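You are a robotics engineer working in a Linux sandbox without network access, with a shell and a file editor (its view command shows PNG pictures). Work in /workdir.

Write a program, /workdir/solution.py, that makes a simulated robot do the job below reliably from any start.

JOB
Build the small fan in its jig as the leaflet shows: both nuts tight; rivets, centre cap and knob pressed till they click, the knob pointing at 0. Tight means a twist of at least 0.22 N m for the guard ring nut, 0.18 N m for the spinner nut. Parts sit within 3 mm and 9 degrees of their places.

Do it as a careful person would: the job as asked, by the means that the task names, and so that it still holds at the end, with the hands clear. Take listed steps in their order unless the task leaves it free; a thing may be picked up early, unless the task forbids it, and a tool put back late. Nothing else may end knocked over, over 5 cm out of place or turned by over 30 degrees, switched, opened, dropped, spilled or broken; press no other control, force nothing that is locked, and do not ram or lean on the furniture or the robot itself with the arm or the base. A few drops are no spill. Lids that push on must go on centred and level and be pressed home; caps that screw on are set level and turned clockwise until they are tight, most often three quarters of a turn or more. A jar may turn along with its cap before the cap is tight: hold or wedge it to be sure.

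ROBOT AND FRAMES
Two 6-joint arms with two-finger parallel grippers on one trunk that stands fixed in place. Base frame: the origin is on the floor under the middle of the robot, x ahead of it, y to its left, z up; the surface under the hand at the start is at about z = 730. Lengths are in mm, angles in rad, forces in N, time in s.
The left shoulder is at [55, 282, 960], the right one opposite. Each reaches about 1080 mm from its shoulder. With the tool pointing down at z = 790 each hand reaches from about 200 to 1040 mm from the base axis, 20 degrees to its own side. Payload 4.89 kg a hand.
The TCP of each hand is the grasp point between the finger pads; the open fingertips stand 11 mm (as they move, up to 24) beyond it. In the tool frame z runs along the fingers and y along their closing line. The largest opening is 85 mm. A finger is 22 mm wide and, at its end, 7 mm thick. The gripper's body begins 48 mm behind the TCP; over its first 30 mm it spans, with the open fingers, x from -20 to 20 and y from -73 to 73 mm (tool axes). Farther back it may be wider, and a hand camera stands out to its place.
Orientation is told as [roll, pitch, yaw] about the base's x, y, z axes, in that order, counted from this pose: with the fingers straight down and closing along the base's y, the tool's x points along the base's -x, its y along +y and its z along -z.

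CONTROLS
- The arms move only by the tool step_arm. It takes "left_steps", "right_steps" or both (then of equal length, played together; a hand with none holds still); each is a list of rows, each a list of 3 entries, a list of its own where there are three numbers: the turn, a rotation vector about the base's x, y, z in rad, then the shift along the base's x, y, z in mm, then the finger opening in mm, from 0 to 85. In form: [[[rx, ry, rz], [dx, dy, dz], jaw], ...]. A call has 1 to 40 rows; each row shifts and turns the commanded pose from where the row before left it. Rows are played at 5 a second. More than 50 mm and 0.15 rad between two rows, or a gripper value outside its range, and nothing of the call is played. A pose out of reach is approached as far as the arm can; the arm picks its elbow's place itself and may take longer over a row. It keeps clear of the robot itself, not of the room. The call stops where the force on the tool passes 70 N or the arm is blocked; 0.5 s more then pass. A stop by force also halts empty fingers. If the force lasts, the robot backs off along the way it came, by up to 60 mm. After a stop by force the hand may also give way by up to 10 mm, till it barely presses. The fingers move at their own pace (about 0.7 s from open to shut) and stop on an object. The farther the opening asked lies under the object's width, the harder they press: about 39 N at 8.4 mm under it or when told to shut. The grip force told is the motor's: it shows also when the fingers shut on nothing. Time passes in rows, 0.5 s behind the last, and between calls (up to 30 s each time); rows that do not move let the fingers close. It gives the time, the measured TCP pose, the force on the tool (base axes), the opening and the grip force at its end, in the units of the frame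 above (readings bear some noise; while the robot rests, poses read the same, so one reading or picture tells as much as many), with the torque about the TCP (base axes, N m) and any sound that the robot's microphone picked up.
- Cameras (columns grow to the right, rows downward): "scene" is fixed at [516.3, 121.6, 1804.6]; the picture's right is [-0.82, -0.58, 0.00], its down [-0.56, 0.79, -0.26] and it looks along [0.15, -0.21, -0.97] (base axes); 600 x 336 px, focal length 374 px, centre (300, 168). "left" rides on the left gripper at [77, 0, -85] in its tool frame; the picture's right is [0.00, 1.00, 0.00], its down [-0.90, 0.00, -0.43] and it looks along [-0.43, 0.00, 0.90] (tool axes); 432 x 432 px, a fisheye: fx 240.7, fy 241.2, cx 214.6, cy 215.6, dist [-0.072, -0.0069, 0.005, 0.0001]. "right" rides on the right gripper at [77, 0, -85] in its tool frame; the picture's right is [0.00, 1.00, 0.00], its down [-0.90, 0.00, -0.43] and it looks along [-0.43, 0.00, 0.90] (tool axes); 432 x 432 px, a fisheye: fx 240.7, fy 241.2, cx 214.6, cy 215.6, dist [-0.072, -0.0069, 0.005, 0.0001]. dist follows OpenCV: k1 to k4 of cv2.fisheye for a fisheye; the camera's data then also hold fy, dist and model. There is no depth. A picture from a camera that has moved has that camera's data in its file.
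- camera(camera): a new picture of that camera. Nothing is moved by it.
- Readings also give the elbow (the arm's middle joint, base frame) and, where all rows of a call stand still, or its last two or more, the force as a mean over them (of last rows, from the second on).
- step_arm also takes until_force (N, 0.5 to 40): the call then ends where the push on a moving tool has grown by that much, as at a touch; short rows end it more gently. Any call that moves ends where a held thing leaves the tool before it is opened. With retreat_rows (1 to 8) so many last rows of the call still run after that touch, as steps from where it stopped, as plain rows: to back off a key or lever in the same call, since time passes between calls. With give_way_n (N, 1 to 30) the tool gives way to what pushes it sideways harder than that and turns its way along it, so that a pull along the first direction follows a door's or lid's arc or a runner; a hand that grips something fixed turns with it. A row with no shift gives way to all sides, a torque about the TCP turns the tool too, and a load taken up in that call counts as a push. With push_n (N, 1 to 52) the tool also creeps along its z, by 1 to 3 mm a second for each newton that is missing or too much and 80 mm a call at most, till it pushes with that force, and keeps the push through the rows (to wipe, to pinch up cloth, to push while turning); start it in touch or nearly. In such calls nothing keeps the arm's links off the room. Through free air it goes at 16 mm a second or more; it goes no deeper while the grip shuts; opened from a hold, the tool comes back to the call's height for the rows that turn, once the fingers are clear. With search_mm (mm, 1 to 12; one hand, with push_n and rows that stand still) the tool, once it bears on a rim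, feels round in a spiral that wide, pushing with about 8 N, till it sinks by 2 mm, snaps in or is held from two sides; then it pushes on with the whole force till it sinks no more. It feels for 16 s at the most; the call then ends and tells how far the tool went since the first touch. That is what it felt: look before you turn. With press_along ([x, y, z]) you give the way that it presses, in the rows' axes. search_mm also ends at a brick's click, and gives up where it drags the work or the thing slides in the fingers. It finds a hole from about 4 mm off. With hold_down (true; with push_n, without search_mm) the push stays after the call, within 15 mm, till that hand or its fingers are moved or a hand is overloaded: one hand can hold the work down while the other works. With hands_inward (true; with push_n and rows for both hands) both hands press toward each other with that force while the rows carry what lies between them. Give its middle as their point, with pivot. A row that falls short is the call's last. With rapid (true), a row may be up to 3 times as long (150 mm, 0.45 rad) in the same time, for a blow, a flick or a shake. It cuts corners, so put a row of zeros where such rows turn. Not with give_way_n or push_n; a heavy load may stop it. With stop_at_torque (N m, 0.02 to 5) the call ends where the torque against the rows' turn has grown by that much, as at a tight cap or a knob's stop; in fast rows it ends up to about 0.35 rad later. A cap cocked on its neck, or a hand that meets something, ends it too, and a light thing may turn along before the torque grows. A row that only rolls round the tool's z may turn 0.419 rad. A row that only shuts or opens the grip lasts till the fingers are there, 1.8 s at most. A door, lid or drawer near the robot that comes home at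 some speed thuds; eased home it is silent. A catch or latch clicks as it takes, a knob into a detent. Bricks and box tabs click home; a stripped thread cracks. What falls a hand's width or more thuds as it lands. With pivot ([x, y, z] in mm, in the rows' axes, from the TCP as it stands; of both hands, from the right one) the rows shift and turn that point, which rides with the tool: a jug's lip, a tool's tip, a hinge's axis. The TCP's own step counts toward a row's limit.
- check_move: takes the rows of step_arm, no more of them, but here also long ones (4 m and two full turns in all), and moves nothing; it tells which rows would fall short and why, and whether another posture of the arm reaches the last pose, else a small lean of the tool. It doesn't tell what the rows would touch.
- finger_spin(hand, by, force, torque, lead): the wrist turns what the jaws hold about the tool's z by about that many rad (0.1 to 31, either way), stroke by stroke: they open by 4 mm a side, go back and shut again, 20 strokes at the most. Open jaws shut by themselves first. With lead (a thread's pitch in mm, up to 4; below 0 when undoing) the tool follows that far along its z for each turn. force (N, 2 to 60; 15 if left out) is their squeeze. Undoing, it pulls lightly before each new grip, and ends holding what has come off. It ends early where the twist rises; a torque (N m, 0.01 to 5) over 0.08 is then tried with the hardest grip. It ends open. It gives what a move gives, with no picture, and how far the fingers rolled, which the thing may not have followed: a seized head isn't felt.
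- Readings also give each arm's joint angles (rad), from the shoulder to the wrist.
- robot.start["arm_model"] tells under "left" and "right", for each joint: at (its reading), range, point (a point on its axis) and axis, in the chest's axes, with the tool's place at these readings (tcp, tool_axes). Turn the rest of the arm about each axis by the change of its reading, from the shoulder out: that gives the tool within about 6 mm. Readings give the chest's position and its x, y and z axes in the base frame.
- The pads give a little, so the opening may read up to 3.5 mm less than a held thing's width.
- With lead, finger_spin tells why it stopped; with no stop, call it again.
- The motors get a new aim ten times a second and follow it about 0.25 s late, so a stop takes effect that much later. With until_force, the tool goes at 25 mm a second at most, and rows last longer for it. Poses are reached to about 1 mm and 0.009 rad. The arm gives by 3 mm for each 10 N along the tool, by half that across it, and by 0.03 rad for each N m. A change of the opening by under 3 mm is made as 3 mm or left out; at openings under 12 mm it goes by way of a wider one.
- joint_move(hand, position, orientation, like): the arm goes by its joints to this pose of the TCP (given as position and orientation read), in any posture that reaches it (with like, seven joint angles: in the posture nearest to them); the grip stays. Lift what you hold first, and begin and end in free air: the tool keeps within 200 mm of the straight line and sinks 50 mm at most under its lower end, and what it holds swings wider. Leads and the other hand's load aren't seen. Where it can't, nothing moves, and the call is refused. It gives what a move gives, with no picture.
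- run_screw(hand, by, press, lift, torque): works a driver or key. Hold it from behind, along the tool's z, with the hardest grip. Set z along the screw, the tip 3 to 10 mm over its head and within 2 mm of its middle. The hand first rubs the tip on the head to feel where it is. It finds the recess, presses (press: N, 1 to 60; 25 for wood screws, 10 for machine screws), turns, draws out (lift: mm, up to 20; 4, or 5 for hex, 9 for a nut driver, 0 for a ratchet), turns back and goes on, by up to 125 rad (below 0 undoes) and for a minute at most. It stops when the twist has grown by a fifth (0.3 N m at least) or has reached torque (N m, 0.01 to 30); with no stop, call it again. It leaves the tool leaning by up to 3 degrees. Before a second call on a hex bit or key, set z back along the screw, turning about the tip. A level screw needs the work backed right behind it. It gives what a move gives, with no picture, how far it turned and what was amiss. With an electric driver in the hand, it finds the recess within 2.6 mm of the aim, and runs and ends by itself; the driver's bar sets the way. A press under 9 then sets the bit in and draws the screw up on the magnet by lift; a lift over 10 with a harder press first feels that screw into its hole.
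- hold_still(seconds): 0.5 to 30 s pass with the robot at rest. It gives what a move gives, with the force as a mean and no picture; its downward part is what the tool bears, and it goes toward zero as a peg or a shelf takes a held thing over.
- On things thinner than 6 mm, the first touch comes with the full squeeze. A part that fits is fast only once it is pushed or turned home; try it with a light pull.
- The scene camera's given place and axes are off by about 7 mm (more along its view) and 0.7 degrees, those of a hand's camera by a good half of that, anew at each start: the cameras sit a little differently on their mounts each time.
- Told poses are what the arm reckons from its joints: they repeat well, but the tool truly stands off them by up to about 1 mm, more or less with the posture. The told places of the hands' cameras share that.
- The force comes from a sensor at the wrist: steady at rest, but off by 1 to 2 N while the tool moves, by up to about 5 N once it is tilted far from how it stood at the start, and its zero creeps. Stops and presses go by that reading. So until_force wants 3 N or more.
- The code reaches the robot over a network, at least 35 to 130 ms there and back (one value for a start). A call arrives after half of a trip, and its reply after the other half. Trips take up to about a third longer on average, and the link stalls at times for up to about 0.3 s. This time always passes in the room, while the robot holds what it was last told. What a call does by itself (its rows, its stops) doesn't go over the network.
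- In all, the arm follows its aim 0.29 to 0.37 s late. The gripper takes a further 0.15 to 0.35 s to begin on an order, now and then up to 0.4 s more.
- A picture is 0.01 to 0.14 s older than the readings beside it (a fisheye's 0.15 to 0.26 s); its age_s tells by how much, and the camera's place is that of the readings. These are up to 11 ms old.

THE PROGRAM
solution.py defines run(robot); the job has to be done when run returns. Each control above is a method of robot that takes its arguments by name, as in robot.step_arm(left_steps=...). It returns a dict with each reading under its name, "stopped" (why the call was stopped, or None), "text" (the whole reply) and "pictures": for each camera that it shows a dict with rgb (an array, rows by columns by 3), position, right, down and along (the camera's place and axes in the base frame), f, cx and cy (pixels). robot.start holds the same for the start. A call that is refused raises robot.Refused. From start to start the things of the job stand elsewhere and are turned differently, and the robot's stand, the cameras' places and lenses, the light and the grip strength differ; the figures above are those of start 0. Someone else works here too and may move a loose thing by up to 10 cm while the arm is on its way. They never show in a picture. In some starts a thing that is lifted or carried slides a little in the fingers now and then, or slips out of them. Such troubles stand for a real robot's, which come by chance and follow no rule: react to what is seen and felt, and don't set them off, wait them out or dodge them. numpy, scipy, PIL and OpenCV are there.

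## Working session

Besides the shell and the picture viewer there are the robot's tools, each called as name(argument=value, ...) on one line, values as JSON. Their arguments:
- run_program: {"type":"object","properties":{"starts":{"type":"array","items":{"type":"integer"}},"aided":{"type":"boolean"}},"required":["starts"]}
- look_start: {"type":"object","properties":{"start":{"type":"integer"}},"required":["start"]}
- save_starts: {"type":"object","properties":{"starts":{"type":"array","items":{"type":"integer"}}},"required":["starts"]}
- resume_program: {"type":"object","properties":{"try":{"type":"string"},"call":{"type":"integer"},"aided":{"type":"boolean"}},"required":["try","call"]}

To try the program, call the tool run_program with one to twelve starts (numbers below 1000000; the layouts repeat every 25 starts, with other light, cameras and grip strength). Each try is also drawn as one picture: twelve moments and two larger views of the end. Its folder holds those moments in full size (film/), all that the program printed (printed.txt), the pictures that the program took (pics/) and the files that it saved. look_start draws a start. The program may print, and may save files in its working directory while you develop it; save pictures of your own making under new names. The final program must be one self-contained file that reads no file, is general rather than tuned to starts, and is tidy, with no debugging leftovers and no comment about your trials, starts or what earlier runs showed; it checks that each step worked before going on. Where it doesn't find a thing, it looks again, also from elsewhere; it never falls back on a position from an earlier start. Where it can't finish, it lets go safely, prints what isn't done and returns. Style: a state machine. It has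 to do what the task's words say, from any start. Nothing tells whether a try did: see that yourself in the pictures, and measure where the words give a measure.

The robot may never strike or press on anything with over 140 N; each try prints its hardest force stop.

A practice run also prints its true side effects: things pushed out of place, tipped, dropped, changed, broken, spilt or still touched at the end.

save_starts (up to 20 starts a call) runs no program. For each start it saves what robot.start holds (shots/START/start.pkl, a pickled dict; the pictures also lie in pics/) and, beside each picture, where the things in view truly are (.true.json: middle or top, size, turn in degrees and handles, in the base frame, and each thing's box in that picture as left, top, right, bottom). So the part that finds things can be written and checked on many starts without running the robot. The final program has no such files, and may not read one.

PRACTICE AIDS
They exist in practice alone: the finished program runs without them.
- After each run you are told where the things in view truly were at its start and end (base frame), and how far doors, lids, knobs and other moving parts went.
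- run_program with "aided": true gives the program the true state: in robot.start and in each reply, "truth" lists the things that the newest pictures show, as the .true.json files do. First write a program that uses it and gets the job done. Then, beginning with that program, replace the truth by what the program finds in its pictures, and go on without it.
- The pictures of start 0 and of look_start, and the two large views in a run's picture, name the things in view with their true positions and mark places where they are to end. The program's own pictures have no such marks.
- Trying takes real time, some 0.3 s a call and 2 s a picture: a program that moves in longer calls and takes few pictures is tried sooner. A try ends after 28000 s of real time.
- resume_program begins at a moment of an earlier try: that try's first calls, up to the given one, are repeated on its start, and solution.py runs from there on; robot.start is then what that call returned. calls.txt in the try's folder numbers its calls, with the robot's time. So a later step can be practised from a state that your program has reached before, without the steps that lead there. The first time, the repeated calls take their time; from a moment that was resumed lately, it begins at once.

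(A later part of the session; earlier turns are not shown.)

```bash
cd /workdir && cat src/h_plan.py
```

```text
# ---------------------------------------------------------------- planning a grasp

# way: from the pick to where the hand starts, if it reaches in under the basket; else it comes from above.
Plan = namedtuple("Plan", "cost hand grasp pick opening goal way", defaults=(None,))
APPROACH = 24.0
# Ways to come down on a part: what it costs, the room left beside other things, and beside the part.
APPROACHES = ((0.0, 5.0, 7.0), (0.3, 2.0, 4.0), (0.9, 0.7, 2.0))
LETTING_GO = 8.0


def backed(T, way):
    """The tool's pose that far up, but not across the closing line of its fingers."""
    return shifted(T, way * unit(UP - T[2, 1] * T[:3, 1]))


def on_way(plan, T, length):
    """The tool's pose that far back from T along the way by which the plan approaches."""
    return backed(T, length) if plan.way is None else shifted(T, unit(plan.way) * length)


def ranked(cell, hand, tools, headroom):
    """The numbers of the tool poses that the hand reaches from above, each with its cost, cheapest first."""
    costs = []
    for k, T in enumerate(tools):
        if cell.reaches(hand, T) and cell.reaches(hand, backed(T, headroom)):
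            posture = hand.reach.solve(T)
            tried = sum(distance(T, B) < 12 and np.linalg.norm(difference(T, B)[1]) < 0.4 for B in cell.blocked)
            costs.append((0.06 * abs(posture.roll) + 0.3 * np.arccos(min(1.0, -T[2, 2]))
                          + 0.01 * max(0.0, 30 - min(posture[:3])) + 0.6 * tried, k))
    return sorted(costs)


def first_clear(cell, hand, tools, order, opening, rings, margin):
    for cost, k in order:
        if all(cell.clearance(hand, backed(tools[k], way), opening, rings, margin - cell.daring) > 1.2 - cell.daring
               for way in (0, 10)):
            return cost, k
    return np.inf, None


def plan_put(cell, hand, grasp, goals, headroom, rings):
    """The cheapest of the goals at which the hand can let go of a part that it holds so, with its cost."""
    tools = [raised(P @ grasp.tool, grasp.short) for P in goals]
    cost, k = first_clear(cell, hand, tools, ranked(cell, hand, tools, headroom - grasp.short),
                          grasp.width + LETTING_GO, rings, 1.2)
    return cost, None if k is None else goals[k]


def plan_move(cell, found, goals, headroom, building, rings=None):
    """The cheapest grasp with which a hand takes the part to one of the goals, or None."""
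    part, rings = found.part, cell.rings(without=found) if rings is None else rings
    lies, best = part.turns(found.pose), Plan(np.inf, *[None] * 5)
    grasps = [grasp for grasp in part.grasps(found.pose) if grasp.builds or not building]
    for grasp in sorted(grasps, key=lambda grasp: grasp.cost):
        if grasp.cost >= best.cost:
            break
        picks = [P @ grasp.tool for P in lies]
        for hand, hand_cost in cell.hands_for(found):
            order = ranked(cell, hand, picks, APPROACH)
            if first_clear(cell, hand, picks, order, grasp.width + 2 * APPROACHES[-1][2], rings, 0.7)[1] is None:
                continue
            put_cost, goal = plan_put(cell, hand, grasp, goals, headroom, rings)
            base = grasp.cost + put_cost + hand_cost
            for extra, margin, gap in APPROACHES:
                if base + extra >= best.cost:
                    break
                opening = grasp.width + 2 * gap
                cost, pick = first_clear(cell, hand, picks, order, opening, rings, margin)
                if base + extra + cost < best.cost:
                    best = Plan(base + extra + cost, hand, grasp, picks[pick], opening, goal)
    return best if best.hand else None


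def free_places(cell, found, roomy=False):
    """Level poses on free stretches of the board, nearest first."""
    part, roomy = found.part, roomy or found.part is RIVET
    inset, spacing = min(part.radius, 40.0) + 12, 45 if roomy else 20
    grid = np.array([(x, y, BOARD_TOP) for x in np.arange(BOARD_X[0] + inset, BOARD_X[1] - inset, spacing)
                     for y in np.arange(inset - BOARD_Y, BOARD_Y - inset, spacing)])
    places = apply(cell.jig, grid)
    room = part.radius + (45 if roomy else 18)
    free = cell.ground(places, cell.rings(without=found), room) < places[:, 2] + 0.5
    return [pose(place) for place in sorted(places[free], key=lambda place: np.linalg.norm(place - centre_of(found)))]


def resting(found, floor):
    """The poses in which the part may be set down on the floor."""
    return [T for P in found.part.rests(floor, found.pose) for T in found.part.turns(P)]


def plan_halt(cell, found, goals, headroom):
    """A move to a free place from where the part can go on to one of the goals, or None."""
    part, rings = found.part, cell.rings(without=found)

    def roomy(P):
        plan = plan_move(cell, Found(part, part.settled(P), 1.0), goals, headroom, True, rings)
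        return plan and plan.opening - plan.grasp.width > 13

    for floor in free_places(cell, found)[:8 if part is RIVET else 200]:
        onward = [P for P in part.rests(floor, found.pose) if roomy(P)]
        plan = onward and plan_move(cell, found, [T for P in onward for T in part.turns(P)], APPROACH, False)
        if plan:
            return plan
    return None


def nip_grasps(found):
    """All grasps from above in which the fingers close on the part and pass the rest of it."""
    up, skin = found.pose[2, :3], found.part.skin()
    for nip in found.part.nips():
        tip, upright = fingertip(nip.width), unit(up - (up @ nip.across) * nip.across)
        for y, lean in product((nip.across, -nip.across), np.arange(-1.1, 1.11, 0.22)):
            z = turn(y * lean) @ -upright
            for cost, side, depth in ((0.0, 0, 7), (0.2, 0, 4), (0.3, 7, 3), (0.3, -7, 3)) * int(z @ up < -0.42):
                tool = pose(nip.point, np.c_[np.cross(y, z), y, z]) @ pose([-side, 0, depth - tip])
                q = apply(inverse(tool), np.vstack([skin - way * upright for way in (0, 8, 16, 24)]))
                beyond = np.abs(q[:, 1]) - nip.width / 2
                if not np.any((np.abs(q[:, 0]) < 12) & (q[:, 2] < tip + 0.5) & (beyond < 16)
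                              & ((beyond > 1) | (q[:, 2] < -40))):
                    yield Grasp(nip.cost + cost + 0.5 * abs(up @ y) + 0.2 * lean ** 2, tool, nip.width, False)


def best_lie(part, grasp, lies):
    """The cheapest of the lies that the board leaves the hand room for: its cost, its up, and the hand's shortfall."""
    costs, ups = map(np.array, zip(*lies))
    points = hull(round(grasp.width + LETTING_GO))
    lowest = np.min(apply(grasp.tool, points) @ ups.T + 0.06 * np.minimum(points[:, 2:], 0), 0)
    short = np.maximum(0.0, np.min(part.body() @ ups.T, 0) + 2.0 - lowest)
    lean = np.arccos(np.clip(-ups @ grasp.tool[:3, 2], -1, 1))
    costs = np.where((short < 7) & (lean < 1.25), costs + 0.1 * short + 0.35 * lean ** 2, np.inf)
    best = np.argmin(costs)
    return costs[best], ups[best], short[best]


def laid(part, floor, up):
    """The part's poses, at any turn, in which it just touches the floor with that direction of it pointing up."""
    tilt = turn(unit(np.cross(up, UP) + [1e-9, 0, 0]) * np.arccos(np.clip(up[2], -1, 1)))
    points = part.body() @ tilt.T
    lying = pose(-np.r_[points[:, :2].mean(0), points[:, 2].min()], tilt)
    return [floor @ pose(yaw=yaw) @ lying for yaw in np.arange(16) * np.pi / 8]


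def way_under(cell, found, hand, T, opening, margin):
    """The shallow way by which the hand at T gets out from under the basket with the part, or None."""
    back, load = unit(-T[:3, 2] * [1, 1, 0]), apply(inverse(T) @ found.pose, found.part.body())
    for way in np.arange(0, 200, 12.0)[:, None] * unit(back + 0.35 * UP):
        there = shifted(T, way)
        if not cell.reaches(hand, there) or cell.clearance_below(there, opening, found, margin) < 1.2 - cell.daring:
            return None
        if way[2] > 10 and cell.clearance(hand, there, opening, cell.rings(without=found), 16.0, load) > 2:
            return way
    return None


def plan_righting(cell, found):
    """A move, with any grasp, that leaves the part on a free place and as near to upright as can be, or None."""
    part, rings, options = found.part, cell.rings(without=found), []
    lies = part.lies() + [(4.5, found.pose[2, :3])]
    below = cell.covers(centre_of(found), 50.0) and centre_of(found)[2] < cell.jig[2, 3] + MOTOR_TOP
    for grasp in nip_grasps(found):
        lie_cost, up, short = best_lie(part, grasp, lies)
        pick = [found.pose @ grasp.tool]
        for hand, hand_cost in cell.hands_for(found) * int(lie_cost < np.inf):
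            order = ranked(cell, hand, pick, APPROACH)
            for extra, margin, gap in APPROACHES:
                opening = min(OPEN, grasp.width + 2 * gap)
                cost, way = first_clear(cell, hand, pick, order, opening, rings, margin)[0], None
                if order and cost == np.inf and below and pick[0][2, 2] > -0.9:
                    way = way_under(cell, found, hand, pick[0], opening, margin - cell.daring)
                    cost = np.inf if way is None else order[0][0] + 1.0
                if cost < np.inf:
                    options.append(Plan(grasp.cost + lie_cost + hand_cost + extra + cost, hand,
                                        grasp._replace(short=short), pick[0], opening, up, way))
                    break
    places = (free_places(cell, found, True) + free_places(cell, found))[:16]
    for plan, floor in product(sorted(options, key=lambda plan: plan.cost)[:40], places):
        _, goal = plan_put(cell, plan.hand, plan.grasp, laid(part, floor, plan.goal), APPROACH, rings)
        if goal is not None:
            return plan._replace(goal=goal)
    return None


def plan_aside(cell, found):
    """A move to a free place well away from the guards' seat, or None."""
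    places = [floor for floor in free_places(cell, found) if not by_guard(cell, floor[:3, 3], 75.0)]
    plans = (plan_move(cell, found, resting(found, floor), APPROACH, False) for floor in places[:20])
    return next((plan for plan in plans if plan), None)


def plan_press(cell, top, rings):
    """The hand that presses best on that point with its shut fingertips, and its pose."""
    tools = [pinch(top + UP * 2 * np.sin(lean), yaw, lean, 0, 9.0 * (lean > 0))
             for lean in np.arange(0, 0.7, 0.12) for yaw in np.arange(24) * np.pi / 12]
    options = []
    for hand in (cell.right, cell.left):
        cost, k = first_clear(cell, hand, tools, ranked(cell, hand, tools, 10.0), 0, rings, 0.5)
        if k is not None:
            options.append((cost + 0.03 * (distance(hand.aim, tools[k]) > 250), hand, tools[k]))
    if not options:
        raise Setback("its top is out of reach")
    return min(options, key=lambda option: option[0])[1:]


def by_guard(cell, point, margin):
    """Whether the point is under the guards' seat, or within margin of it."""
    return any(np.hypot(point[0] - x, point[1] - y) < outer + margin for x, y, _, outer, _ in BASKET.stack(cell.jig))
```

```bash
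cd /workdir && sed -n 1,290p src/i_job.py
```

```text
# ---------------------------------------------------------------- the job

Thread = namedtuple("Thread", "pitch torque")
CLICK = "click"
# How far a part that is let go in its seat may be off: sideways, upward, tilted and turned.
Leeway = namedtuple("Leeway", "aside up tilt turn")
# entry: how far above its seat the part may first meet something.  rest: how far above it the part stands,
# at most, once it has gone in and before it is fastened.
Step = namedtuple("Step", "part entry rest fastening leeway")
STEPS = [Step(BASKET, 48.0, 2.5, None, Leeway(3.0, 2.0, 0.025, 0.016)),
         Step(RING_NUT, 45.0, 15.0, Thread(2.0, 0.34), None),
         Step(HUB, 27.0, 2.5, None, Leeway(3.0, 3.5, 0.1, 0.12)),
         *[Step(BLADE, 17.5, 3.0, None, Leeway(4.5, 5.0, 0.2, 0.12))] * 3,
         Step(SPINNER, 10.0, 9.5, Thread(1.0, 0.29), None),
         Step(GRILLE, 14.0, 3.5, None, Leeway(3.0, 2.0, 0.025, 0.03)),
         *[Step(RIVET, 16.0, 4.0, CLICK, None)] * 4,
         Step(CAP, 13.0, 3.0, CLICK, Leeway(3.0, 5.0, 0.1, np.pi)),
         Step(KNOB, 14.0, 3.0, CLICK, Leeway(3.0, 5.0, 0.1, 0.09))]
# Each part's seat: the part that it is centred on (else the motor), and its height.
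SEATS = {BASKET: (None, 84.0), RING_NUT: (None, 87.0), HUB: (None, 105.0), SPINNER: (HUB, 123.0),
         GRILLE: (BASKET, 127.5), CAP: (GRILLE, 160.0)}
BLADE_SEAT, KNOB_SEAT = np.array([14.7, 0.0, 3.0]), np.array([*DIAL[:2], 46.0])
# A lying rivet's pose in the jig frame as it goes from the right hand to the left.
HANDOVER = pose([-100.0, -180.0, 185.0], turn([-np.pi / 4, 0, 0])) @ pose(yaw=np.pi / 2)
MOST_SETBACKS = 9
TO_SEAT, TO_BOARD, TO_HOLE, TO_LEFT_HAND = "seat", "board", "hole", "left hand"


class Assembly:
    """The state machine.  Each state is a method that returns the next state; a setback leads to `recover`."""

    def __init__(self, robot):
        self.robot, self.cell = robot, Cell(robot)
        self.motor = None                # the jig frame, moved to the motor's axis: the fan has play in its jig
        self.setbacks, self.sweep = 0.0, []      # how much has gone wrong in this step; places still to look at
        self.fallen, self.ruled_out = set(), []  # kinds of parts that have fallen; places that only looked like them
        self.found = None                # the loose part that is being dealt with
        self.plan = self.errand = self.goal = self.way_out = None
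        self.held, self.misfits = None, 0    # its pose in the tool frame, and its failures to go in from this grip

    def run(self, state=None):
        state = state or self.survey
        while state:
            try:
                state = state()
            except (Setback, self.robot.Refused) as trouble:
                print(f"{self.step.part.name if self.step else 'end'}: {trouble}")
                self.setbacks += 1
                state = self.recover if self.setbacks < MOST_SETBACKS + 4 else self.report

    # ---- what is where

    @property
    def step(self):
        return STEPS[len(self.cell.built)] if len(self.cell.built) < len(STEPS) else None

    def wanted(self):
        return Counter(step.part for step in STEPS[len(self.cell.built):])

    def pose_of(self, part):
        return next(found.pose for found in self.cell.built if found.part is part)

    def seats(self):
        """The poses in which the present step's part may end."""
        part = self.step.part
        if part is BLADE:
            return self.vacant([P @ pose(BLADE_SEAT) for P in HUB.turns(self.pose_of(HUB))])
        if part is RIVET:
            return RIVET.turns(self.holes()[0])
        if part is KNOB:
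            return [self.cell.in_jig(KNOB_SEAT)]
        base, height = SEATS[part]
        return part.turns(level(self.pose_of(base) if base else self.motor, self.motor[2, 3] + height))

    def vacant(self, seats):
        taken = [found.pose for found in self.cell.built + self.cell.loose
                 if found.part is self.step.part and found is not self.found]
        return [P for P in seats if all(distance(P, other) > 9 for other in taken)]

    def holes(self):
        """The seats that still lack a rivet, the farthest from the left arm first."""
        return sorted(self.vacant(self.cell.holes()), key=lambda P: -distance(P, pose(self.cell.left.reach.base)))

    def follow_fan(self, views):
        """Move the fan, with all that is built on it and the goal, to where the views show its outer guard."""
        cell = self.cell
        guards = [found for found in cell.built if isinstance(found.part, Guard)]
        if guards and self.step.part not in (GRILLE, KNOB):
            part, before = guards[-1].part, guards[-1].pose
            P, share = fit_turning(views, part, part.border, before, (2, 2, 0.3, 0.002, 0.002, 0.01), 0.055, search=4)
            if share > 0.3:
                shift = level(P, before[2, 3]) @ inverse(before)
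                cell.built = [found._replace(pose=shift @ found.pose) for found in cell.built]
                self.motor, self.goal = pose(apply(shift, self.motor[:3, 3]), cell.jig[:3, :3]), shift @ self.goal

    def view_fan(self):
        """Two views of the part that was put in last."""
        part = self.step.part
        target = apply(self.goal, part.middle) if part is KNOB else self.motor[:3, 3] + UP * POST_TOP
        views = self.cell.look_twice(self.plan.hand, target, max(part.viewing, 170.0), 0.0)
        self.follow_fan(views)
        return views

    def above_seat(self, T):
        """How far the held part is above its goal when the tool is at T."""
        return (T @ self.held)[2, 3] - self.goal[2, 3]

    # ---- handling

    def holding(self):
        width = self.plan.grasp.width
        return width - min(3.6, 0.6 * width) < self.plan.hand.width < width + 3.5

    def check_grip(self):
        if not self.holding():
            raise Setback(f"the fingers are {self.plan.hand.width:.1f} mm apart, not on the part")

    def lift(self, ways=(3, 7, 12, 18, 26), rest=2):
        hand = self.plan.hand
        hand.glide([self.cell.within_reach(hand, raised(hand.aim, way)) for way in ways], rest)

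    def back_out(self):
        """Bring the hand out from under the basket, if it is there."""
        if self.way_out is not None:
            self.plan.hand.move(shifted(self.plan.hand.aim, difference(self.plan.hand.aim, self.way_out)[0]), 8.0)
            self.way_out = None

    def let_go(self, P):
        """Open the fingers and lift them clear; the part is then loose at that pose."""
        hand = self.plan.hand
        part = self.found.part
        self.held, self.found = None, Found(part, P, SURE, part is not RIVET and tilt_of(P) > 0.2)
        self.cell.loose.append(self.found)
        hand.grip(max(hand.width, self.plan.grasp.width + LETTING_GO))
        self.lift()

    def bring(self, height):
        """Carry the held part to that height above its goal, and see how it sits in the fingers."""
        cell, part, hand = self.cell, self.found.part, self.cell.take(self.plan.hand)
        cell.travel(hand, cell.within_reach(hand, raised(self.goal @ inverse(self.held), height)),
                    apply(self.held, part.body()))
        self.check_grip()
        view = hand.picture()
        self.held = in_hand(view, part, self.edges(), self.held)
        return view

    def edges(self):
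        """The part's shape as the camera of the gripping hand sees it."""
        return self.found.part.shape if self.plan.grasp.builds else self.found.part.any_side

    def look_over(self, target):
        view = self.cell.look(self.cell.hand_for(target), target, 280.0)
        self.cell.take_stock(view, self.wanted())
        return view

    def search_from(self, point):
        """Set out to look over the table, beginning at that point."""
        places = [apply(self.cell.jig, [*place, 20.0]) for place in SWEEP]
        first = np.array([*point[:2], places[0][2]])
        self.sweep, self.ruled_out = sorted([first, *places], key=lambda place: np.linalg.norm(place - first)), []

    def known(self):
        return [found for found in self.cell.loose if found.part is self.step.part]

    # ---- states: finding and taking a part

    def survey(self):
        """Find the jig and see what lies around it."""
        cell = self.cell
        cell.survey()
        for number, place in enumerate(SWEEP[:8]):
            if number < 4 or self.wanted() - Counter(found.part for found in cell.loose):
                self.look_over(apply(cell.jig, [*place, 20.0]))
        cell.unseen, self.motor = 0.0, cell.jig
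        return self.find

    def find(self):
        """Choose a loose part of the step's kind, or one that is in the basket's way."""
        cell, part = self.cell, self.step.part
        if self.setbacks >= MOST_SETBACKS:
            return self.finish
        if not self.known() and not self.sweep:
            self.search_from(centre_of(self.found) if self.found else cell.jig[:3, 3])
        if self.sweep and len(self.known()) < self.wanted()[part]:
            return self.search
        in_the_way = [found for found in cell.loose if part is BASKET and self.setbacks < 3 and found.trust > 0.6
                      and not isinstance(found.part, (Guard, Blade)) and by_guard(cell, centre_of(found), 56.0)]
        self.found = max(in_the_way or self.known(), key=lambda found: (
            found.trust * (1 + 2 * found.tumbled) + cell.is_raised(found) - 0.25 * tilt_of(found.pose)))
        return self.examine

    def search(self):
        """Look at the next place for a part that is missing; any unexplained patch of its colour may be it."""
        cell, part, target = self.cell, self.step.part, self.sweep.pop(0)
        view = self.look_over(target)
        if part is not RIVET and len(self.known()) < self.wanted()[part]:
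            places = [place for place in strays(cell, view, part)
                      if all(np.linalg.norm((place - other)[:2]) > 25 for other in self.ruled_out)]
            cell.loose += [Found(part, pose(place - part.heart()), LEAST_TRUST + 0.05 - 0.01 * k, True)
                           for k, place in enumerate(places[:2])]
        if not self.sweep and not self.known():
            self.setbacks += 2
            raise Setback("it is not in sight")
        return self.find

    def examine(self):
        """Measure the chosen part's pose from two sides, and from a third where it may have tumbled."""
        cell, part, centre = self.cell, self.found.part, centre_of(self.found)
        hand = cell.hand_for(centre)
        views = cell.look_twice(hand, centre, part.viewing)
        cell.take_stock(views[-1], self.wanted())
        cell.loose = [other for other in cell.loose if other is not self.found]
        if cell.is_raised(self.found) and part is not RIVET and not self.found.tumbled:
            found = Found(part, *fit_near(views, part, self.found.pose, (4, 4, 4, 0.08, 0.08, 0.1), 8))
        else:
            found = locate(views, part, part.guesses(cell, centre), 10)
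            found = locate(views, part, part.guesses(cell, centre_of(found)), 4) if found.trust > 0.1 else found
        cell.loose = [other for other in cell.loose if not coincide(other, self.found)]
        if part is not RIVET and (self.found.tumbled or part in self.fallen or self.setbacks >= 2):
            spot = blob(cell, views, part, centre)
            views += cell.look_aslant(hand, spot, part.viewing)
            found = reconsider(cell, views, found, blob(cell, views, part, spot))
        if found.trust <= LEAST_TRUST or any(other.part is part and coincide(found, other) for other in cell.built):
            self.setbacks += 0.2 if self.found.tumbled else 0.34
            self.ruled_out.append(centre)
            return self.find
        cell.loose = [other for other in cell.loose
                      if not coincide(found, other) and not (other.tumbled and other.trust <= LEAST_TRUST + 0.05)]
        cell.loose.append(found)
        self.found, self.sweep = found, []
        return self.choose_grasp

    def choose_grasp(self):
        """Plan the move to the seat; where no grasp serves both ends, to a halt on the way."""
        cell, step, found = self.cell, self.step, self.found
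        cell.daring = 0.5 * int(self.setbacks)
        if found.tumbled and not isinstance(found.part, Guard):
            errand, plan = TO_BOARD, plan_righting(cell, found)
        elif found.part is not step.part:
            errand, plan = TO_BOARD, plan_aside(cell, found)
        else:
            lying = step.part is RIVET and tilt_of(found.pose) > 0.5
            goals, headroom = ([cell.jig @ HANDOVER], 0.0) if lying else (self.seats(), step.entry)
            errand, plan = TO_LEFT_HAND if lying else TO_SEAT, plan_move(cell, found, goals, headroom, True)
            if not plan and step.part is RIVET and cell.is_raised(found):
                self.goal = level(found.pose, goals[0][2, 3])
                return self.press_home
            if not plan and step.part is RIVET and not lying:
                errand, plan = TO_HOLE, plan_move(cell, found, RIVET.turns(self.holes()[-1]), headroom, True)
            if not plan:
                errand, plan = TO_BOARD, plan_halt(cell, found, goals, headroom) or plan_righting(cell, found)
        if not plan:
            cell.loose = [other for other in cell.loose if other is not found] + [found._replace(trust=0.1)]
            raise Setback("no grasp fits")
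        self.errand, self.plan, self.goal = errand, plan, plan.goal
        self.setbacks += 0.0 if errand == TO_SEAT else 0.25
        return self.pick

    def pick(self):
        """Look once more from just above the part, grip it and lift it."""
        cell, part, plan = self.cell, self.found.part, self.plan
        hand, P = cell.take(plan.hand), plan.pick @ inverse(plan.grasp.tool)
        hand.grip(plan.opening)
        if plan.way is None:
            cell.travel(hand, backed(plan.pick, APPROACH), rest=3)
        else:
            self.way_out = shifted(plan.pick, plan.way)
            cell.travel(hand, self.way_out)
            if hand.touch(on_way(plan, plan.pick, APPROACH)[:3, 3] - hand.aim[:3, 3], 6.0, 4.0):
                cell.blocked.append(plan.pick)
                raise Setback("the hand met something on its way in under the basket")
            hand.play([], rest=3)
        views, middle = [hand.picture()], pose(apply(P, part.middle))
        give = (3, 3, 1, 0.05, 0.05, 0.05) if self.found.tumbled else (3, 3, 0.2, 0.005, 0.005, 0.03)
        seen, share = best_fit(*(fit(views, self.edges(), P, give, (3, 2, 1.5), search, middle) for search in (0, 6)))
        if share < 0.3:
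            raise Setback("it is no longer where it was")
        pick = seen @ plan.grasp.tool
        hand.settle(on_way(plan, pick, 14.0), 0.7)
        if hand.touch(pick[:3, 3] - hand.aim[:3, 3], 5.0, 2.0) and distance(hand.at, pick) > 2.5:
            cell.blocked.append(pick)
            raise Setback("the fingers met something on the way down")
        shift = (hand.at[:3, 3] - pick[:3, 3]) @ pick[:3, :3] * [1, 0, 1]
        hand.grip(0)
        self.check_grip()
        self.held, self.misfits = inverse(plan.grasp.tool @ pose(shift)), 0
        cell.loose = [other for other in cell.loose if other is not self.found]
        seated = self.step.fastening is CLICK and cell.is_raised(self.found) and not self.found.tumbled
```

```bash
cd /workdir && sed -n 290,540p src/i_job.py
```

```text
        seated = self.step.fastening is CLICK and cell.is_raised(self.found) and not self.found.tumbled
        if seated and hand.touch(UP * 5.0, 4.0, 1.0):
            self.goal = level(seen, self.seats()[0][2, 3])      # it withstands a light pull: it is home
            if part is KNOB:
                hand.twist(wrap(yaw_of(seen) - yaw_of(cell.jig)), 0.05, stop_at_torque=0.15)
            self.let_go(self.goal)
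            return self.accept
        self.back_out()
        self.lift((2, 5, 9, 14, 19, 25, 32), rest=1)
        self.check_grip()
        return self.onward()

    def onward(self):
        """The state that goes on with the held part."""
        return {TO_BOARD: self.lay_down, TO_LEFT_HAND: self.hand_over}.get(self.errand, self.carry)

    def hand_over(self):
        """The left hand takes the rivet by its head, from the right hand that holds it by its shank."""
        cell, giver, taker = self.cell, self.cell.right, self.cell.left
        self.bring(0.0)
        grasp = RIVET.grasps(pose())[0]
        pick = giver.at @ self.held @ pose(yaw=np.pi) @ grasp.tool
        taker.jaw = opening = grasp.width + 14.0
        cell.travel(taker, pick @ pose(-UP * 90))
        taker.move(pick @ pose(-UP * 30), 20.0)
        taker.settle(pick @ pose(-UP * 14), 0.7)
        if taker.touch(pick[:3, 3] - taker.aim[:3, 3], 5.0, 2.0) and distance(taker.at, pick) > 2.5:
            taker.move(pick @ pose(-UP * 90), 20.0)
            raise Setback("the left hand's fingers met something")
        taker.grip(0)
        if abs(taker.width - grasp.width) > 3.5:
            taker.grip(opening)
            taker.move(pick @ pose(-UP * 90), 20.0)
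            raise Setback("the left hand did not get hold of it")
        giver.grip(self.plan.grasp.width + 14.0)
        self.plan, self.held = self.plan._replace(hand=taker, grasp=grasp, opening=opening), inverse(grasp.tool)
        taker.move(pick @ pose(-UP * 60), 10.0)
        return self.choose_hole

    def choose_hole(self):
        """The next hole if the hand reaches it; else any that it reaches, as a halt for the other hand."""
        cell, plan = self.cell, self.plan
        for self.errand, holes in ((TO_SEAT, self.holes()[:1]), (TO_HOLE, self.holes()[1:])):
            _, goal = plan_put(cell, plan.hand, plan.grasp, [P for hole in holes for P in RIVET.turns(hole)],
                               self.step.entry, cell.rings())
            if goal is not None:
                self.goal = goal
                return self.carry
        return self.put_back

    # ---- states: building it in

    def carry(self):
        """Bring the part over its seat, and see where the seat is now."""
        part = self.step.part
        view = self.bring(self.step.entry + 5.0)
        self.follow_fan([view.past(apply(view.tool @ self.held, part.body()))])
        if part is BLADE:
            for P in [view.tool @ self.held] + [found.pose for found in self.cell.built if found.part is BLADE]:
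                view = view.past(apply(P, BLADE.root()))
            self.follow_seat(view, HUB.shape, self.pose_of(HUB), (1.5, 1.5, 0.3, 0.012, 0.012, 0.04), 0)
        if part is KNOB:
            view = view.past(apply(view.tool @ self.held, KNOB.body()))
            self.follow_seat(view, dial_shape, self.goal @ pose(DIAL - KNOB_SEAT), (3, 3, 0.2, 1e-3, 1e-3, 1e-3), 6)
        return self.insert

    def follow_seat(self, view, shape, before, give, search):
        P, share = fit([view], shape, before, give, search=search)
        if share > 0.3:
            self.goal = P @ inverse(before) @ self.goal

    def insert(self):
        """Lower the part into its seat, feeling for the way in if it bears on a rim."""
        step, hand = self.step, self.plan.hand
        hand.clicked, self.misfits = False, self.misfits + 1
        hand.settle(raised(self.goal @ inverse(self.held), step.entry), 0.4 if step.part is BLADE else 0.7)
        hand.touch(-UP * (step.entry + 2.5), 4.0, 1.5)
        on_post = POST_TOP - RIVET_SEAT + 1.8 if step.part is RIVET else -np.inf
        if self.above_seat(hand.at) > max(step.rest, on_post) or step.part is CAP:
            hand.press(6.0 if step.part is BLADE else 8.0, search_mm=2.0 if step.part is BLADE else 3.5)
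        if self.above_seat(hand.at) < on_post:
            self.draw_to_post()
        self.check_grip()
        if self.above_seat(hand.at) > step.rest:
            raise Setback(f"it stands {self.above_seat(hand.at):.1f} mm above its seat")
        if isinstance(step.fastening, Thread):
            return self.screw
        if step.part is RIVET:
            self.goal = level(hand.at @ self.held, self.goal[2, 3])
        self.let_go(raised(self.goal, 2.5 * (step.fastening is CLICK)))
        if step.part is not RIVET:
            return self.inspect
        return self.accept if hand.clicked else self.choose_grasp if self.errand == TO_HOLE else self.press_home

    def draw_to_post(self):
        """A rivet that is through the tabs may bear on the post under them: draw it, and the fan, over the bore."""
        hand = self.plan.hand
        for _ in range(3):
            ways = (apply(self.cell.jig, POSTS) - (hand.at @ self.held)[:3, 3]) * [1, 1, 0]
            way = min(ways, key=np.linalg.norm)
            if np.linalg.norm(way) < (2.0 if self.above_seat(hand.at) < self.step.rest - 0.5 else 0.8):
                break
            hand.touch(way, 9.0, 1.0)
            hand.touch(-UP * 6.0, 4.0, 1.0)
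        if self.above_seat(hand.at) > self.step.rest - 0.5:
            hand.press(14.0, search_mm=2.5)

    def screw(self):
        """Run the nut down its thread stroke by stroke, slowly at the last, then tighten it.

        The strokes are made about the jig's axis, which draws the fan to the middle of the posts.
        """
        hand, thread, width = self.plan.hand, self.step.fastening, self.plan.grasp.width
        hand.move(raised(hand.aim, -1.0))
        for _ in range(16):
            near = self.above_seat(hand.at) < thread.pitch + 0.7
            if not hand.twist(hand.room_to_turn(1), 0.1 if near else 0.35, thread.pitch, stop_at_torque=0.12):
                break
            if self.above_seat(hand.at) < -2.0:
                break
            hand.grip(width + 10.0)
            hand.move(shifted(hand.aim, (self.cell.jig - hand.aim)[:3, 3] * [1, 1, 0]), rest=0)
            hand.twist(-hand.room_to_turn(-1), 0.4)
            hand.grip(width - 3.0)
        for _ in range(3):
            hand.spin(by=4.0, force=20.0, torque=thread.torque, lead=thread.pitch)
            if hand.stopped:
                break
        gap = self.above_seat(hand.at)
        if "torque asked for" not in hand.stopped or gap > 3.0:
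            print(f"{self.step.part.name}: it is not tight, {gap:.1f} mm above its seat")
            return self.unscrew
        self.let_go(self.goal)
        self.view_fan()
        return self.accept

    def unscrew(self):
        """Turn a nut that did not run true back off its thread, to set it on anew."""
        hand, thread = self.plan.hand, self.step.fastening
        self.setbacks += 1
        while self.above_seat(hand.at) < self.step.rest - 1.0:
            before = hand.at
            hand.spin(by=-20.0, force=30.0, lead=-thread.pitch)
            if distance(before, hand.at) < thread.pitch:
                break
        hand.grip(0)
        return self.recover

    def inspect(self):
        """See from two sides that the part sits in its seat."""
        step, leeway, views = self.step, self.step.leeway, self.view_fan()
        P, share = fit_near(views, step.part, step.part.settled(self.goal), (3, 3, 2, 0.04, 0.05, 0.15), 5)
        if share < 0.25:
            raise Setback("it cannot be seen in its seat")
        shift, turned = P[:3, 3] - self.goal[:3, 3], abs(wrap(yaw_of(P) - yaw_of(self.goal)))
        if (np.linalg.norm(shift[:2]) > leeway.aside or shift[2] > leeway.up or tilt_of(P) > leeway.tilt
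                or turned > leeway.turn + 0.005 * self.setbacks):
            raise Setback("it does not sit true in its seat")
        self.goal = level(P, self.goal[2, 3])
        return self.press_home if step.fastening is CLICK and not self.plan.hand.clicked else self.accept

    def press_home(self):
        """Press on the part's top with the shut fingertips till it clicks."""
        cell = self.cell
        hand, T = plan_press(cell, self.goal[:3, 3] + UP * self.step.part.height, cell.rings(without=self.found))
        self.plan, hand.clicked, hand.jaw = self.plan._replace(hand=cell.take(hand)), False, 0.0
        cell.travel(hand, raised(T, 10.0), rest=5)
        hand.touch(-UP * 13.0, 4.0, 1.5)
        for force in (30.0, 51.0, 52.0):
            if not hand.clicked:
                hand.press(force)
        self.lift((4, 12, 22))
        if not hand.clicked:
            raise Setback("it did not click")
        if self.step.part is RIVET:
            self.view_fan()
        return self.accept

    def accept(self):
        """The step is done."""
        cell = self.cell
        cell.loose = [other for other in cell.loose if other is not self.found]
        cell.built.append(Found(self.step.part, self.goal, SURE))
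        self.found, self.setbacks, self.sweep, cell.blocked = None, 0.0, [], []
        return self.find if self.step else self.finish

    # ---- states: setting down, recovering and ending

    def lay_down(self):
        """Set the held part down at its goal on the board."""
        hand = self.plan.hand
        self.misfits += 1
        self.bring(18.0)
        hand.settle(raised(self.goal @ inverse(self.held), 14.0), 0.7)
        hand.touch(-UP * (17.5 - self.plan.grasp.short), 4.0, 1.5)
        self.let_go(self.found.part.settled(self.goal))
        return self.find

    def put_back(self):
        """Choose a place for the held part, to let go of it and take it anew."""
        cell, plan, part = self.cell, self.plan, self.found.part
        grasp = plan.grasp._replace(tool=inverse(self.held))
        held = Found(part, plan.hand.at @ self.held, SURE)
        floors = free_places(cell, held)[:30]
        for goals in ([part.turns(self.found.pose)] * (not self.found.tumbled)
                      + [resting(held, floor) for floor in floors]
                      + [laid(part, floor, held.pose[2, :3]) for floor in floors]):
            _, goal = plan_put(cell, plan.hand, grasp, goals, APPROACH, cell.rings())
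            if goal is not None:
                self.errand, self.goal = TO_BOARD, goal
                return self.lay_down
        raise Setback("there is no place to put it down")

    def recover(self):
        """Get the hand clear, then try again from where things stand, or give up."""
        if self.motor is None:
            return self.survey if self.setbacks < 3 else self.finish
        if self.step and self.plan:
            hand = self.plan.hand
            hand.play([], rest=4)
            if self.held is not None and not self.holding():
                self.found, self.held = Found(self.found.part, hand.at @ self.held, 0.5), None
                self.fallen.add(self.found.part)
                self.search_from(centre_of(self.found))
                if distance(self.found.pose, self.goal) < self.step.entry + 12:
                    self.cell.loose.append(self.found._replace(pose=self.goal))
            if self.held is None:
                hand.grip(max(hand.width, self.plan.opening) if hand.width > 1 else 0)
            self.back_out()
            hand.play([self.cell.within_reach(hand, raised(hand.aim, way)) for way in (3, 7, 12, 18, 26)], rest=2)
        if self.held is not None:
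            return self.onward() if self.misfits < 2 and self.setbacks < MOST_SETBACKS else self.put_back
        return self.find if self.step else self.finish

    def finish(self):
        for hand in (self.cell.right, self.cell.left):
            self.cell.park(hand)
        return self.report

    def report(self):
        missing = [step.part.name for step in STEPS[len(self.cell.built):]]
        print("Not done: " + ", ".join(missing) if missing else "The fan is built.")


def run(robot):
    Assembly(robot).run()
```

```bash
cd /workdir && cat build.sh dev/harness.py dev/main.py dev/e12.py dev/lg.sh dev/sum.sh dev/dr.sh; ls; ls dev tmp | head -100
```

```text
#!/bin/bash
# build.sh [dev files]: without one, the plain program
cd /workdir
if [ -n "$1" ]; then cat src/*.py dev/harness.py dev/main.py $(for f in "$@"; do [ $f != dev/main.py ] && echo $f; done) > solution.py; else cat src/*.py > solution.py; fi
python3 - <<'P'
import ast,builtins,symtable
s=open('/workdir/solution.py').read(); t=symtable.symtable(s,'s','exec')
known={x.get_name() for x in t.get_symbols() if x.is_assigned() or x.is_imported() or x.is_namespace()}|set(dir(builtins))
def walk(t):
    for x in t.get_symbols():
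        if x.is_global() and x.is_referenced() and x.get_name() not in known: print('UNDEFINED',x.get_name(),'in',t.get_name())
    for c in t.get_children(): walk(c)
walk(t); print('built',s.count('\n'),'lines')
P

# ================= development harness (not part of the final program)
import pickle, os, sys, time as _time
np.set_printoptions(suppress=True, linewidth=200, precision=2)
LOG = open('log.txt', 'w', buffering=1)
def note(*a): print(*a, file=LOG)
class Spy:
    def __init__(s, robot, n=0): s.r = robot; s.n = n; s.start = robot.start; s.Refused = robot.Refused; s.truth = robot.start.get('truth'); s.last = robot.start; s.start.setdefault('arm_model', pickle.load(open('/workdir/shots/0/start.pkl','rb'))['arm_model'])
    def __getattr__(s, name):
        def call(**kw):
            r = getattr(s.r, name)(**kw); s.n += 1
            if 'truth' in r: s.truth = r['truth']
            if name == 'camera': note('#%d camera %s' % (s.n, kw['camera'])); return r
            if name == 'check_move': note('#%d check_move' % s.n, r['text'][:200]); return r
            s.last = r
            h = kw.get('hand') or ('left' if 'left_steps' in kw else 'right' if 'right_steps' in kw else getattr(s, 'h', 'right')); s.h = h
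            o = {k: (np.round(v, 2).tolist() if not isinstance(v, (str, bool)) else v) for k, v in kw.items() if not k.endswith('_steps') and k != 'hand'}
            rows = kw.get(h + '_steps'); d = '' if rows is None else '%dr d%s j%.0f' % (len(rows), np.round(np.sum([q[1] for q in rows], 0), 1).tolist(), rows[-1][2])
            extra = [l for l in r['text'].split('\n') if not l.startswith(('left_', 'right_', 'time', 'chest', 'left joints', 'right joints'))]
            f = lambda v: ','.join('%g' % x for x in v)
            note('#%d t%.0f %s %s %s %s-> %s o %s F %s T %s w %g/%.0f %s' % (s.n, r['time'], h[0].upper(), '' if name == 'step_arm' else name, d, o or '', f(r[h + '_position']), f(r[h + '_orientation']), f(r[h + '_wrist_force']), f(r[h + '_torque']), r[h + '_grip_width'], r[h + '_finger_force'], ' | '.join(extra)))
            return r
        return call
    def __getstate__(s): return {}
    def __setstate__(s, d): pass
_picture = Hand.picture
def _spy_picture(self):
    v = _picture(self); v.n = self.robot.n
    pickle.dump(dict(name=self.name, rgb=v.rgb, told=v.told, mount=self.mount, at=self.at, width=self.width, focal=v.focal, centre=v.centre, dist=v.dist, truth=self.robot.truth), open('v%04d.pkl' % v.n, 'wb'))
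    return v
Hand.picture = _spy_picture
def truth_of(robot, name): return [t for t in robot.truth if t['name'] == name]
class _P(pickle.Pickler):
    def persistent_id(s, o):
        if isinstance(o, Spy): return 'spy'
        if (isinstance(o, type) or callable(o) and hasattr(o, '__code__')) and getattr(o, '__qualname__', '') in globals() and globals()[o.__qualname__] is o and o.__module__ == Spy.__module__: return o.__qualname__
def checkpoint(c, label='', extra=None):
    n = c.robot.n
    with open('ck%04d.pkl' % n, 'wb') as f: _P(f).dump((c, extra))
    pass
def restore(robot, run, n):
    import glob
    d = glob.glob('/workdir/runs/%03d_*' % run)[0]; spy = Spy(robot, n)
    class U(pickle.Unpickler):
        def persistent_load(s, k): return spy if k == 'spy' else globals()[k]
    c, extra = U(open(d + '/ck%04d.pkl' % n, 'rb')).load()
    return spy, c, extra
def true_pose(robot, name, k=0):
    t = truth_of(robot, name)[k]; note('TRUTH', name, t['centre'], t['yaw'], t['tilt'])
    return pose(np.array(t['centre'], float) - UP * t['size'][2] / 2, yaw=np.radians(t['yaw'] + 90))
def dev_pick(c, h, P, z, width, yaw=0.0, lean=0.0, jaw=0, extra=16):
    """grip part at P (bottom frame) with the fingertips at height z over its bottom"""
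    G = tool_pose([0, 0, z], yaw, lean) @ pose([0, 0, -fingertip(width)])
    W = pose(P[:3, 3]) @ G
    h.grip(width + extra); c.travel(h, raised(W, 35)); h.picture()
    h.move(W, stride=6, until_force=8); h.grip(jaw); h.picture(); h.move(raised(h.aim, 40), stride=10, rest=2); h.picture()
    return inverse(P) @ W
def spin(h, **kw):
    h.read(h.robot.finger_spin(hand=h.name, **kw)); h.aim = h.at; h.jaw = h.width
_play = Hand.play
def _spy_play(self, *a, **k):
    r = _play(self, *a, **k); d, w = difference(self.aim, self.at)
    if np.abs(d).max() > 0.9 or np.abs(w).max() > 0.01: note('   off aim', d.round(1), w.round(3).tolist())
    return r
Hand.play = _spy_play
NAMES={BASKET:'white guard basket',RING_NUT:'guard ring nut',HUB:'rotor hub',BLADE:'rotor blade',SPINNER:'spinner nut',GRILLE:'green-rimmed grille',RIVET:'push rivet',CAP:'centre cap',KNOB:'dial knob'}
PARTS={p.name:p for p in NAMES}
_pid=_P.persistent_id
_P.persistent_id=lambda s,o: 'part:'+o.name if isinstance(o,Part) else _pid(s,o)
def restore(robot, run, n):
    import glob
    d=glob.glob('/workdir/runs/'+run)[0]; spy=Spy(robot,n)
    class U(pickle.Unpickler):
        def persistent_load(s,k): return spy if k=='spy' else PARTS[k[5:]] if k.startswith('part:') else globals()[k]
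    a,_=U(open(d+'/ck%04d.pkl'%n,'rb')).load(); return a
def vs_truth(a,part,P):
    L=[t for t in (a.robot.truth or []) if t['name']==NAMES[part]]; c=apply(P,[38,0,4] if part is BLADE else UP*part.height/2)
    s='%s@%s t%.0f'%(part.name,apply(inverse(a.cell.jig),c).round(1).tolist(),np.degrees(tilt_of(P)))
    if not L: return s
    t=min(L,key=lambda t:np.linalg.norm(t['centre']-c))
    y=np.degrees(wrap(yaw_of(P)-np.radians(t['yaw']+90*(part is not BLADE)),2*np.pi/part.folds)) if part.folds else 0
    return s+' err%s truetilt %s dyaw %.0f'%((c-t['centre']).round(1).tolist(),t['tilt'],y)
def inj(a,P): return apply(inverse(a.cell.jig),P[:3,3]).round().tolist()
def _wrap(name):
    f=getattr(Assembly,name)
    def g(self,*A,**K):
        note('STATE',name,'n',self.robot.n,'t%.0f'%self.robot.last['time'])
        if name in('find','examine','choose_grasp','carry','recover') and (name!='examine' or 1): checkpoint(self,name)
        try: r=f(self,*A,**K)
        except (Setback,self.robot.Refused) as e: note('SETBACK',name,self.robot.n,e); raise
        if name=='examine': note('EXAM',r.__name__,'%.2f'%self.found.trust,'T'*self.found.tumbled,'n',self.robot.n,vs_truth(self,self.found.part,self.found.pose))
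        if name=='survey': note('LOOSE',[(x.part.name,round(float(x.trust),2),apply(inverse(self.cell.jig),centre_of(x))[:2].round().tolist()) for x in self.cell.loose])
        if name=='choose_grasp':
            p=self.plan; d=lambda T:'%.0f/%.0f'%(np.degrees(np.arccos(min(1,-T[2,2]))),np.degrees(p.hand.reach.solve(T).roll))
            note('PLAN',p.hand.name,'cost %.2f w %.0f open %.0f'%(p.cost,p.grasp.width,p.opening),'pick',d(p.pick),'put',d(p.goal@p.grasp.tool),self.errand,'tilt %.0f'%np.degrees(tilt_of(p.goal)),inj(self,p.goal))
        if name=='carry': note('HELD',vs_truth(self,self.found.part,self.plan.hand.at@self.held),'vs plan',np.r_[difference(inverse(self.plan.grasp.tool),self.held)].round(2).tolist())
        return r
    g.__name__=name; setattr(Assembly,name,g)
for _n in 'survey find search examine choose_grasp pick hand_over choose_hole carry insert screw unscrew inspect press_home lay_down put_back recover finish'.split(): _wrap(_n)
_accept=Assembly.accept
def _acc(self):
    F=[(t['centre'],t['yaw']) for t in self.robot.truth or [] if t['name']=='small fan body']
    note('DONE',len(self.cell.built),'t%.0f'%self.robot.last['time'],vs_truth(self,self.step.part,self.goal),'fan',apply(inverse(self.cell.jig),self.motor[:3,3])[:2].round(1),'%.1f'%np.degrees(yaw_of(([self.cell.jig]+[x.pose for x in self.cell.built if x.part is BASKET])[-1])-yaw_of(self.cell.jig)),F); return _accept(self)
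Assembly.accept=_acc
_fit=fit
def fit(views,shape,guess,sigma,reaches=(4,3,2,1.5),search=0,about=None):
    P,sh=_fit(views,shape,guess,sigma,reaches,search,about); fr=sys._getframe(1); who=fr.f_code.co_name
    while who in('<genexpr>','fit_turning','fit_near'): fr=fr.f_back; who=fr.f_code.co_name
    if who not in('locate','spot_jig','refit'):
        note('FIT',who,[v.n for v in views],'share %.2f'%sh,np.r_[difference(guess,P)].round(2).tolist())
        nm=getattr(getattr(shape,'__self__',None),'name','dial'); pickle.dump((nm,guess,P,[v.n for v in views]),open('fit%04d_%s_%s.pkl'%(views[0].n,who,nm[:3]),'wb'))
    return P,sh
def run(robot):
    if RESUME: a=restore(robot,*RESUME[:2]); a.run(getattr(a,RESUME[2]))
    else: Assembly(Spy(robot)).run()
RESUME=None

# ---- the real job with drops injected into the carries
import random
DROPS=dict(basket=1,nut=1,hub=1,blade=1,spinner=1,grille=1,rivet=0.5,cap=1,knob=1); ROWS=(2,11)
def drop_travel(a, k):
    hand=a.plan.hand; cell=a.cell; part=a.found.part; rows=[]; cell.take(hand)
    hand.glide=lambda path,rest=2: rows.extend(path)
    try: cell.travel(hand, cell.within_reach(hand, raised(a.goal @ inverse(a.held), a.step.entry+5)), apply(a.held, part.body()))
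    finally: del hand.glide
    k=min(k,len(rows)-1); out=[]; wide=min(85.0,a.plan.grasp.width+14)
    for j,T in enumerate(rows[:k+2]):
        shift,rot=difference(hand.aim,T); out.append([rot.round(3).tolist(),shift.round(1).tolist(),0.0 if j<k-2 else wide]); hand.aim=T
    hand.read(a.robot.step_arm(**{hand.name+'_steps':out})); hand.aim=hand.at; hand.jaw=wide; hand.play([],rest=3); hand.grip(0)
_carry=Assembly.carry
def carry(self):
    done=self.__dict__.setdefault('injected',set()); n=len(self.cell.built); rng=random.Random(int(self.cell.jig[0,3]*1000)+n)
    key=[k for k in DROPS if k in self.step.part.name][-1]
    if n not in done and rng.random()<DROPS[key]:
        done.add(n); k=rng.randint(*ROWS); drop_travel(self,k); self.robot.camera(camera='scene')
        L=[(apply(inverse(self.cell.jig),t['centre']).round().tolist(),t['tilt']) for t in self.robot.truth if t['name']==NAMES[self.step.part]]
        note('DROP',self.step.part.name,'row',k,'n',self.robot.n,'hand',inj(self,self.plan.hand.at),L); raise Setback('injected drop')
    return _carry(self)
Assembly.carry=carry
#!/bin/bash
# lg.sh rundir [from call] [to call] [width]
grep -v "^left_\|^right_\|^chest\| camera \(left\|right\)\|^time" /workdir/runs/$1/log.txt | sed 's/the commanded pose now lies.*//; s/the force on the tool changed by as much as was asked/TOUCH/; s/stopped in row/row/; s/ (\(right\|left\) hand)//' | awk -v n=${2:-0} -v m=${3:-99999} 'BEGIN{p=(n==0)} /^#/{k=substr($1,2)+0; if(k>=n)p=1; if(k>m)p=0} p' | cut -c1-${4:-330}
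#!/bin/bash
grep -E "^(SETBACK|PLAN|EXAM|HELD|DONE|FIT|LOOSE|DROP)" /workdir/runs/$1/log.txt | cut -c1-${2:-190}
#!/bin/bash
# dr.sh rundir [from call]: drops and what followed
grep -E "^(SETBACK|PLAN|EXAM|DONE|DROP|STATE search)" /workdir/runs/$1/log.txt | sed -E 's/^(DONE [0-9]+ t[0-9]+).*/\1/; s/stopped in row [0-9]+ \((left|right) hand\)://; s/; the commanded.*//; s/ dyaw 0$//; s/choose_grasp (0\.|2\.)/\1/; s/\.0([],])/\1/g; s/, /,/g' | cut -c1-${2:-150}
build.sh
dev
pics
runs
shots
solution.py
src
start0
tmp
dev:
dr.sh
e1.py
e10.py
e11.py
e12.py
e2.py
e3.py
e4.py
e5.py
e6.py
e7.py
e8.py
e9.py
edge.py
geo.py
harness.py
lg.sh
main.py
mont.py
mv.py
off.py
sim.py
sum.sh
view.py

tmp:
a.png
a.py
b.png
bench.py
body.py
cal.pkl
cal.py
cal10.pkl
cal10.py
cal2.py
cal3.py
ck0000.pkl
ed.py
ed1.py
ed2.py
ed3.py
ed4.py
g_cell_old.py
held.py
log.txt
m.png
m2.png
mont.py
moved.py
o1
o2
riv.py
src_v1
src_v2
src_v3
src_v4
sub.py
t.py
t1.py
t2.py
t3.py
t4.py
t5.py
t6.py
t7.py
tab.py
tf.py
th.py
th2.py
tp.py
tplan.py
tumble.py
ty.py
up.py
```

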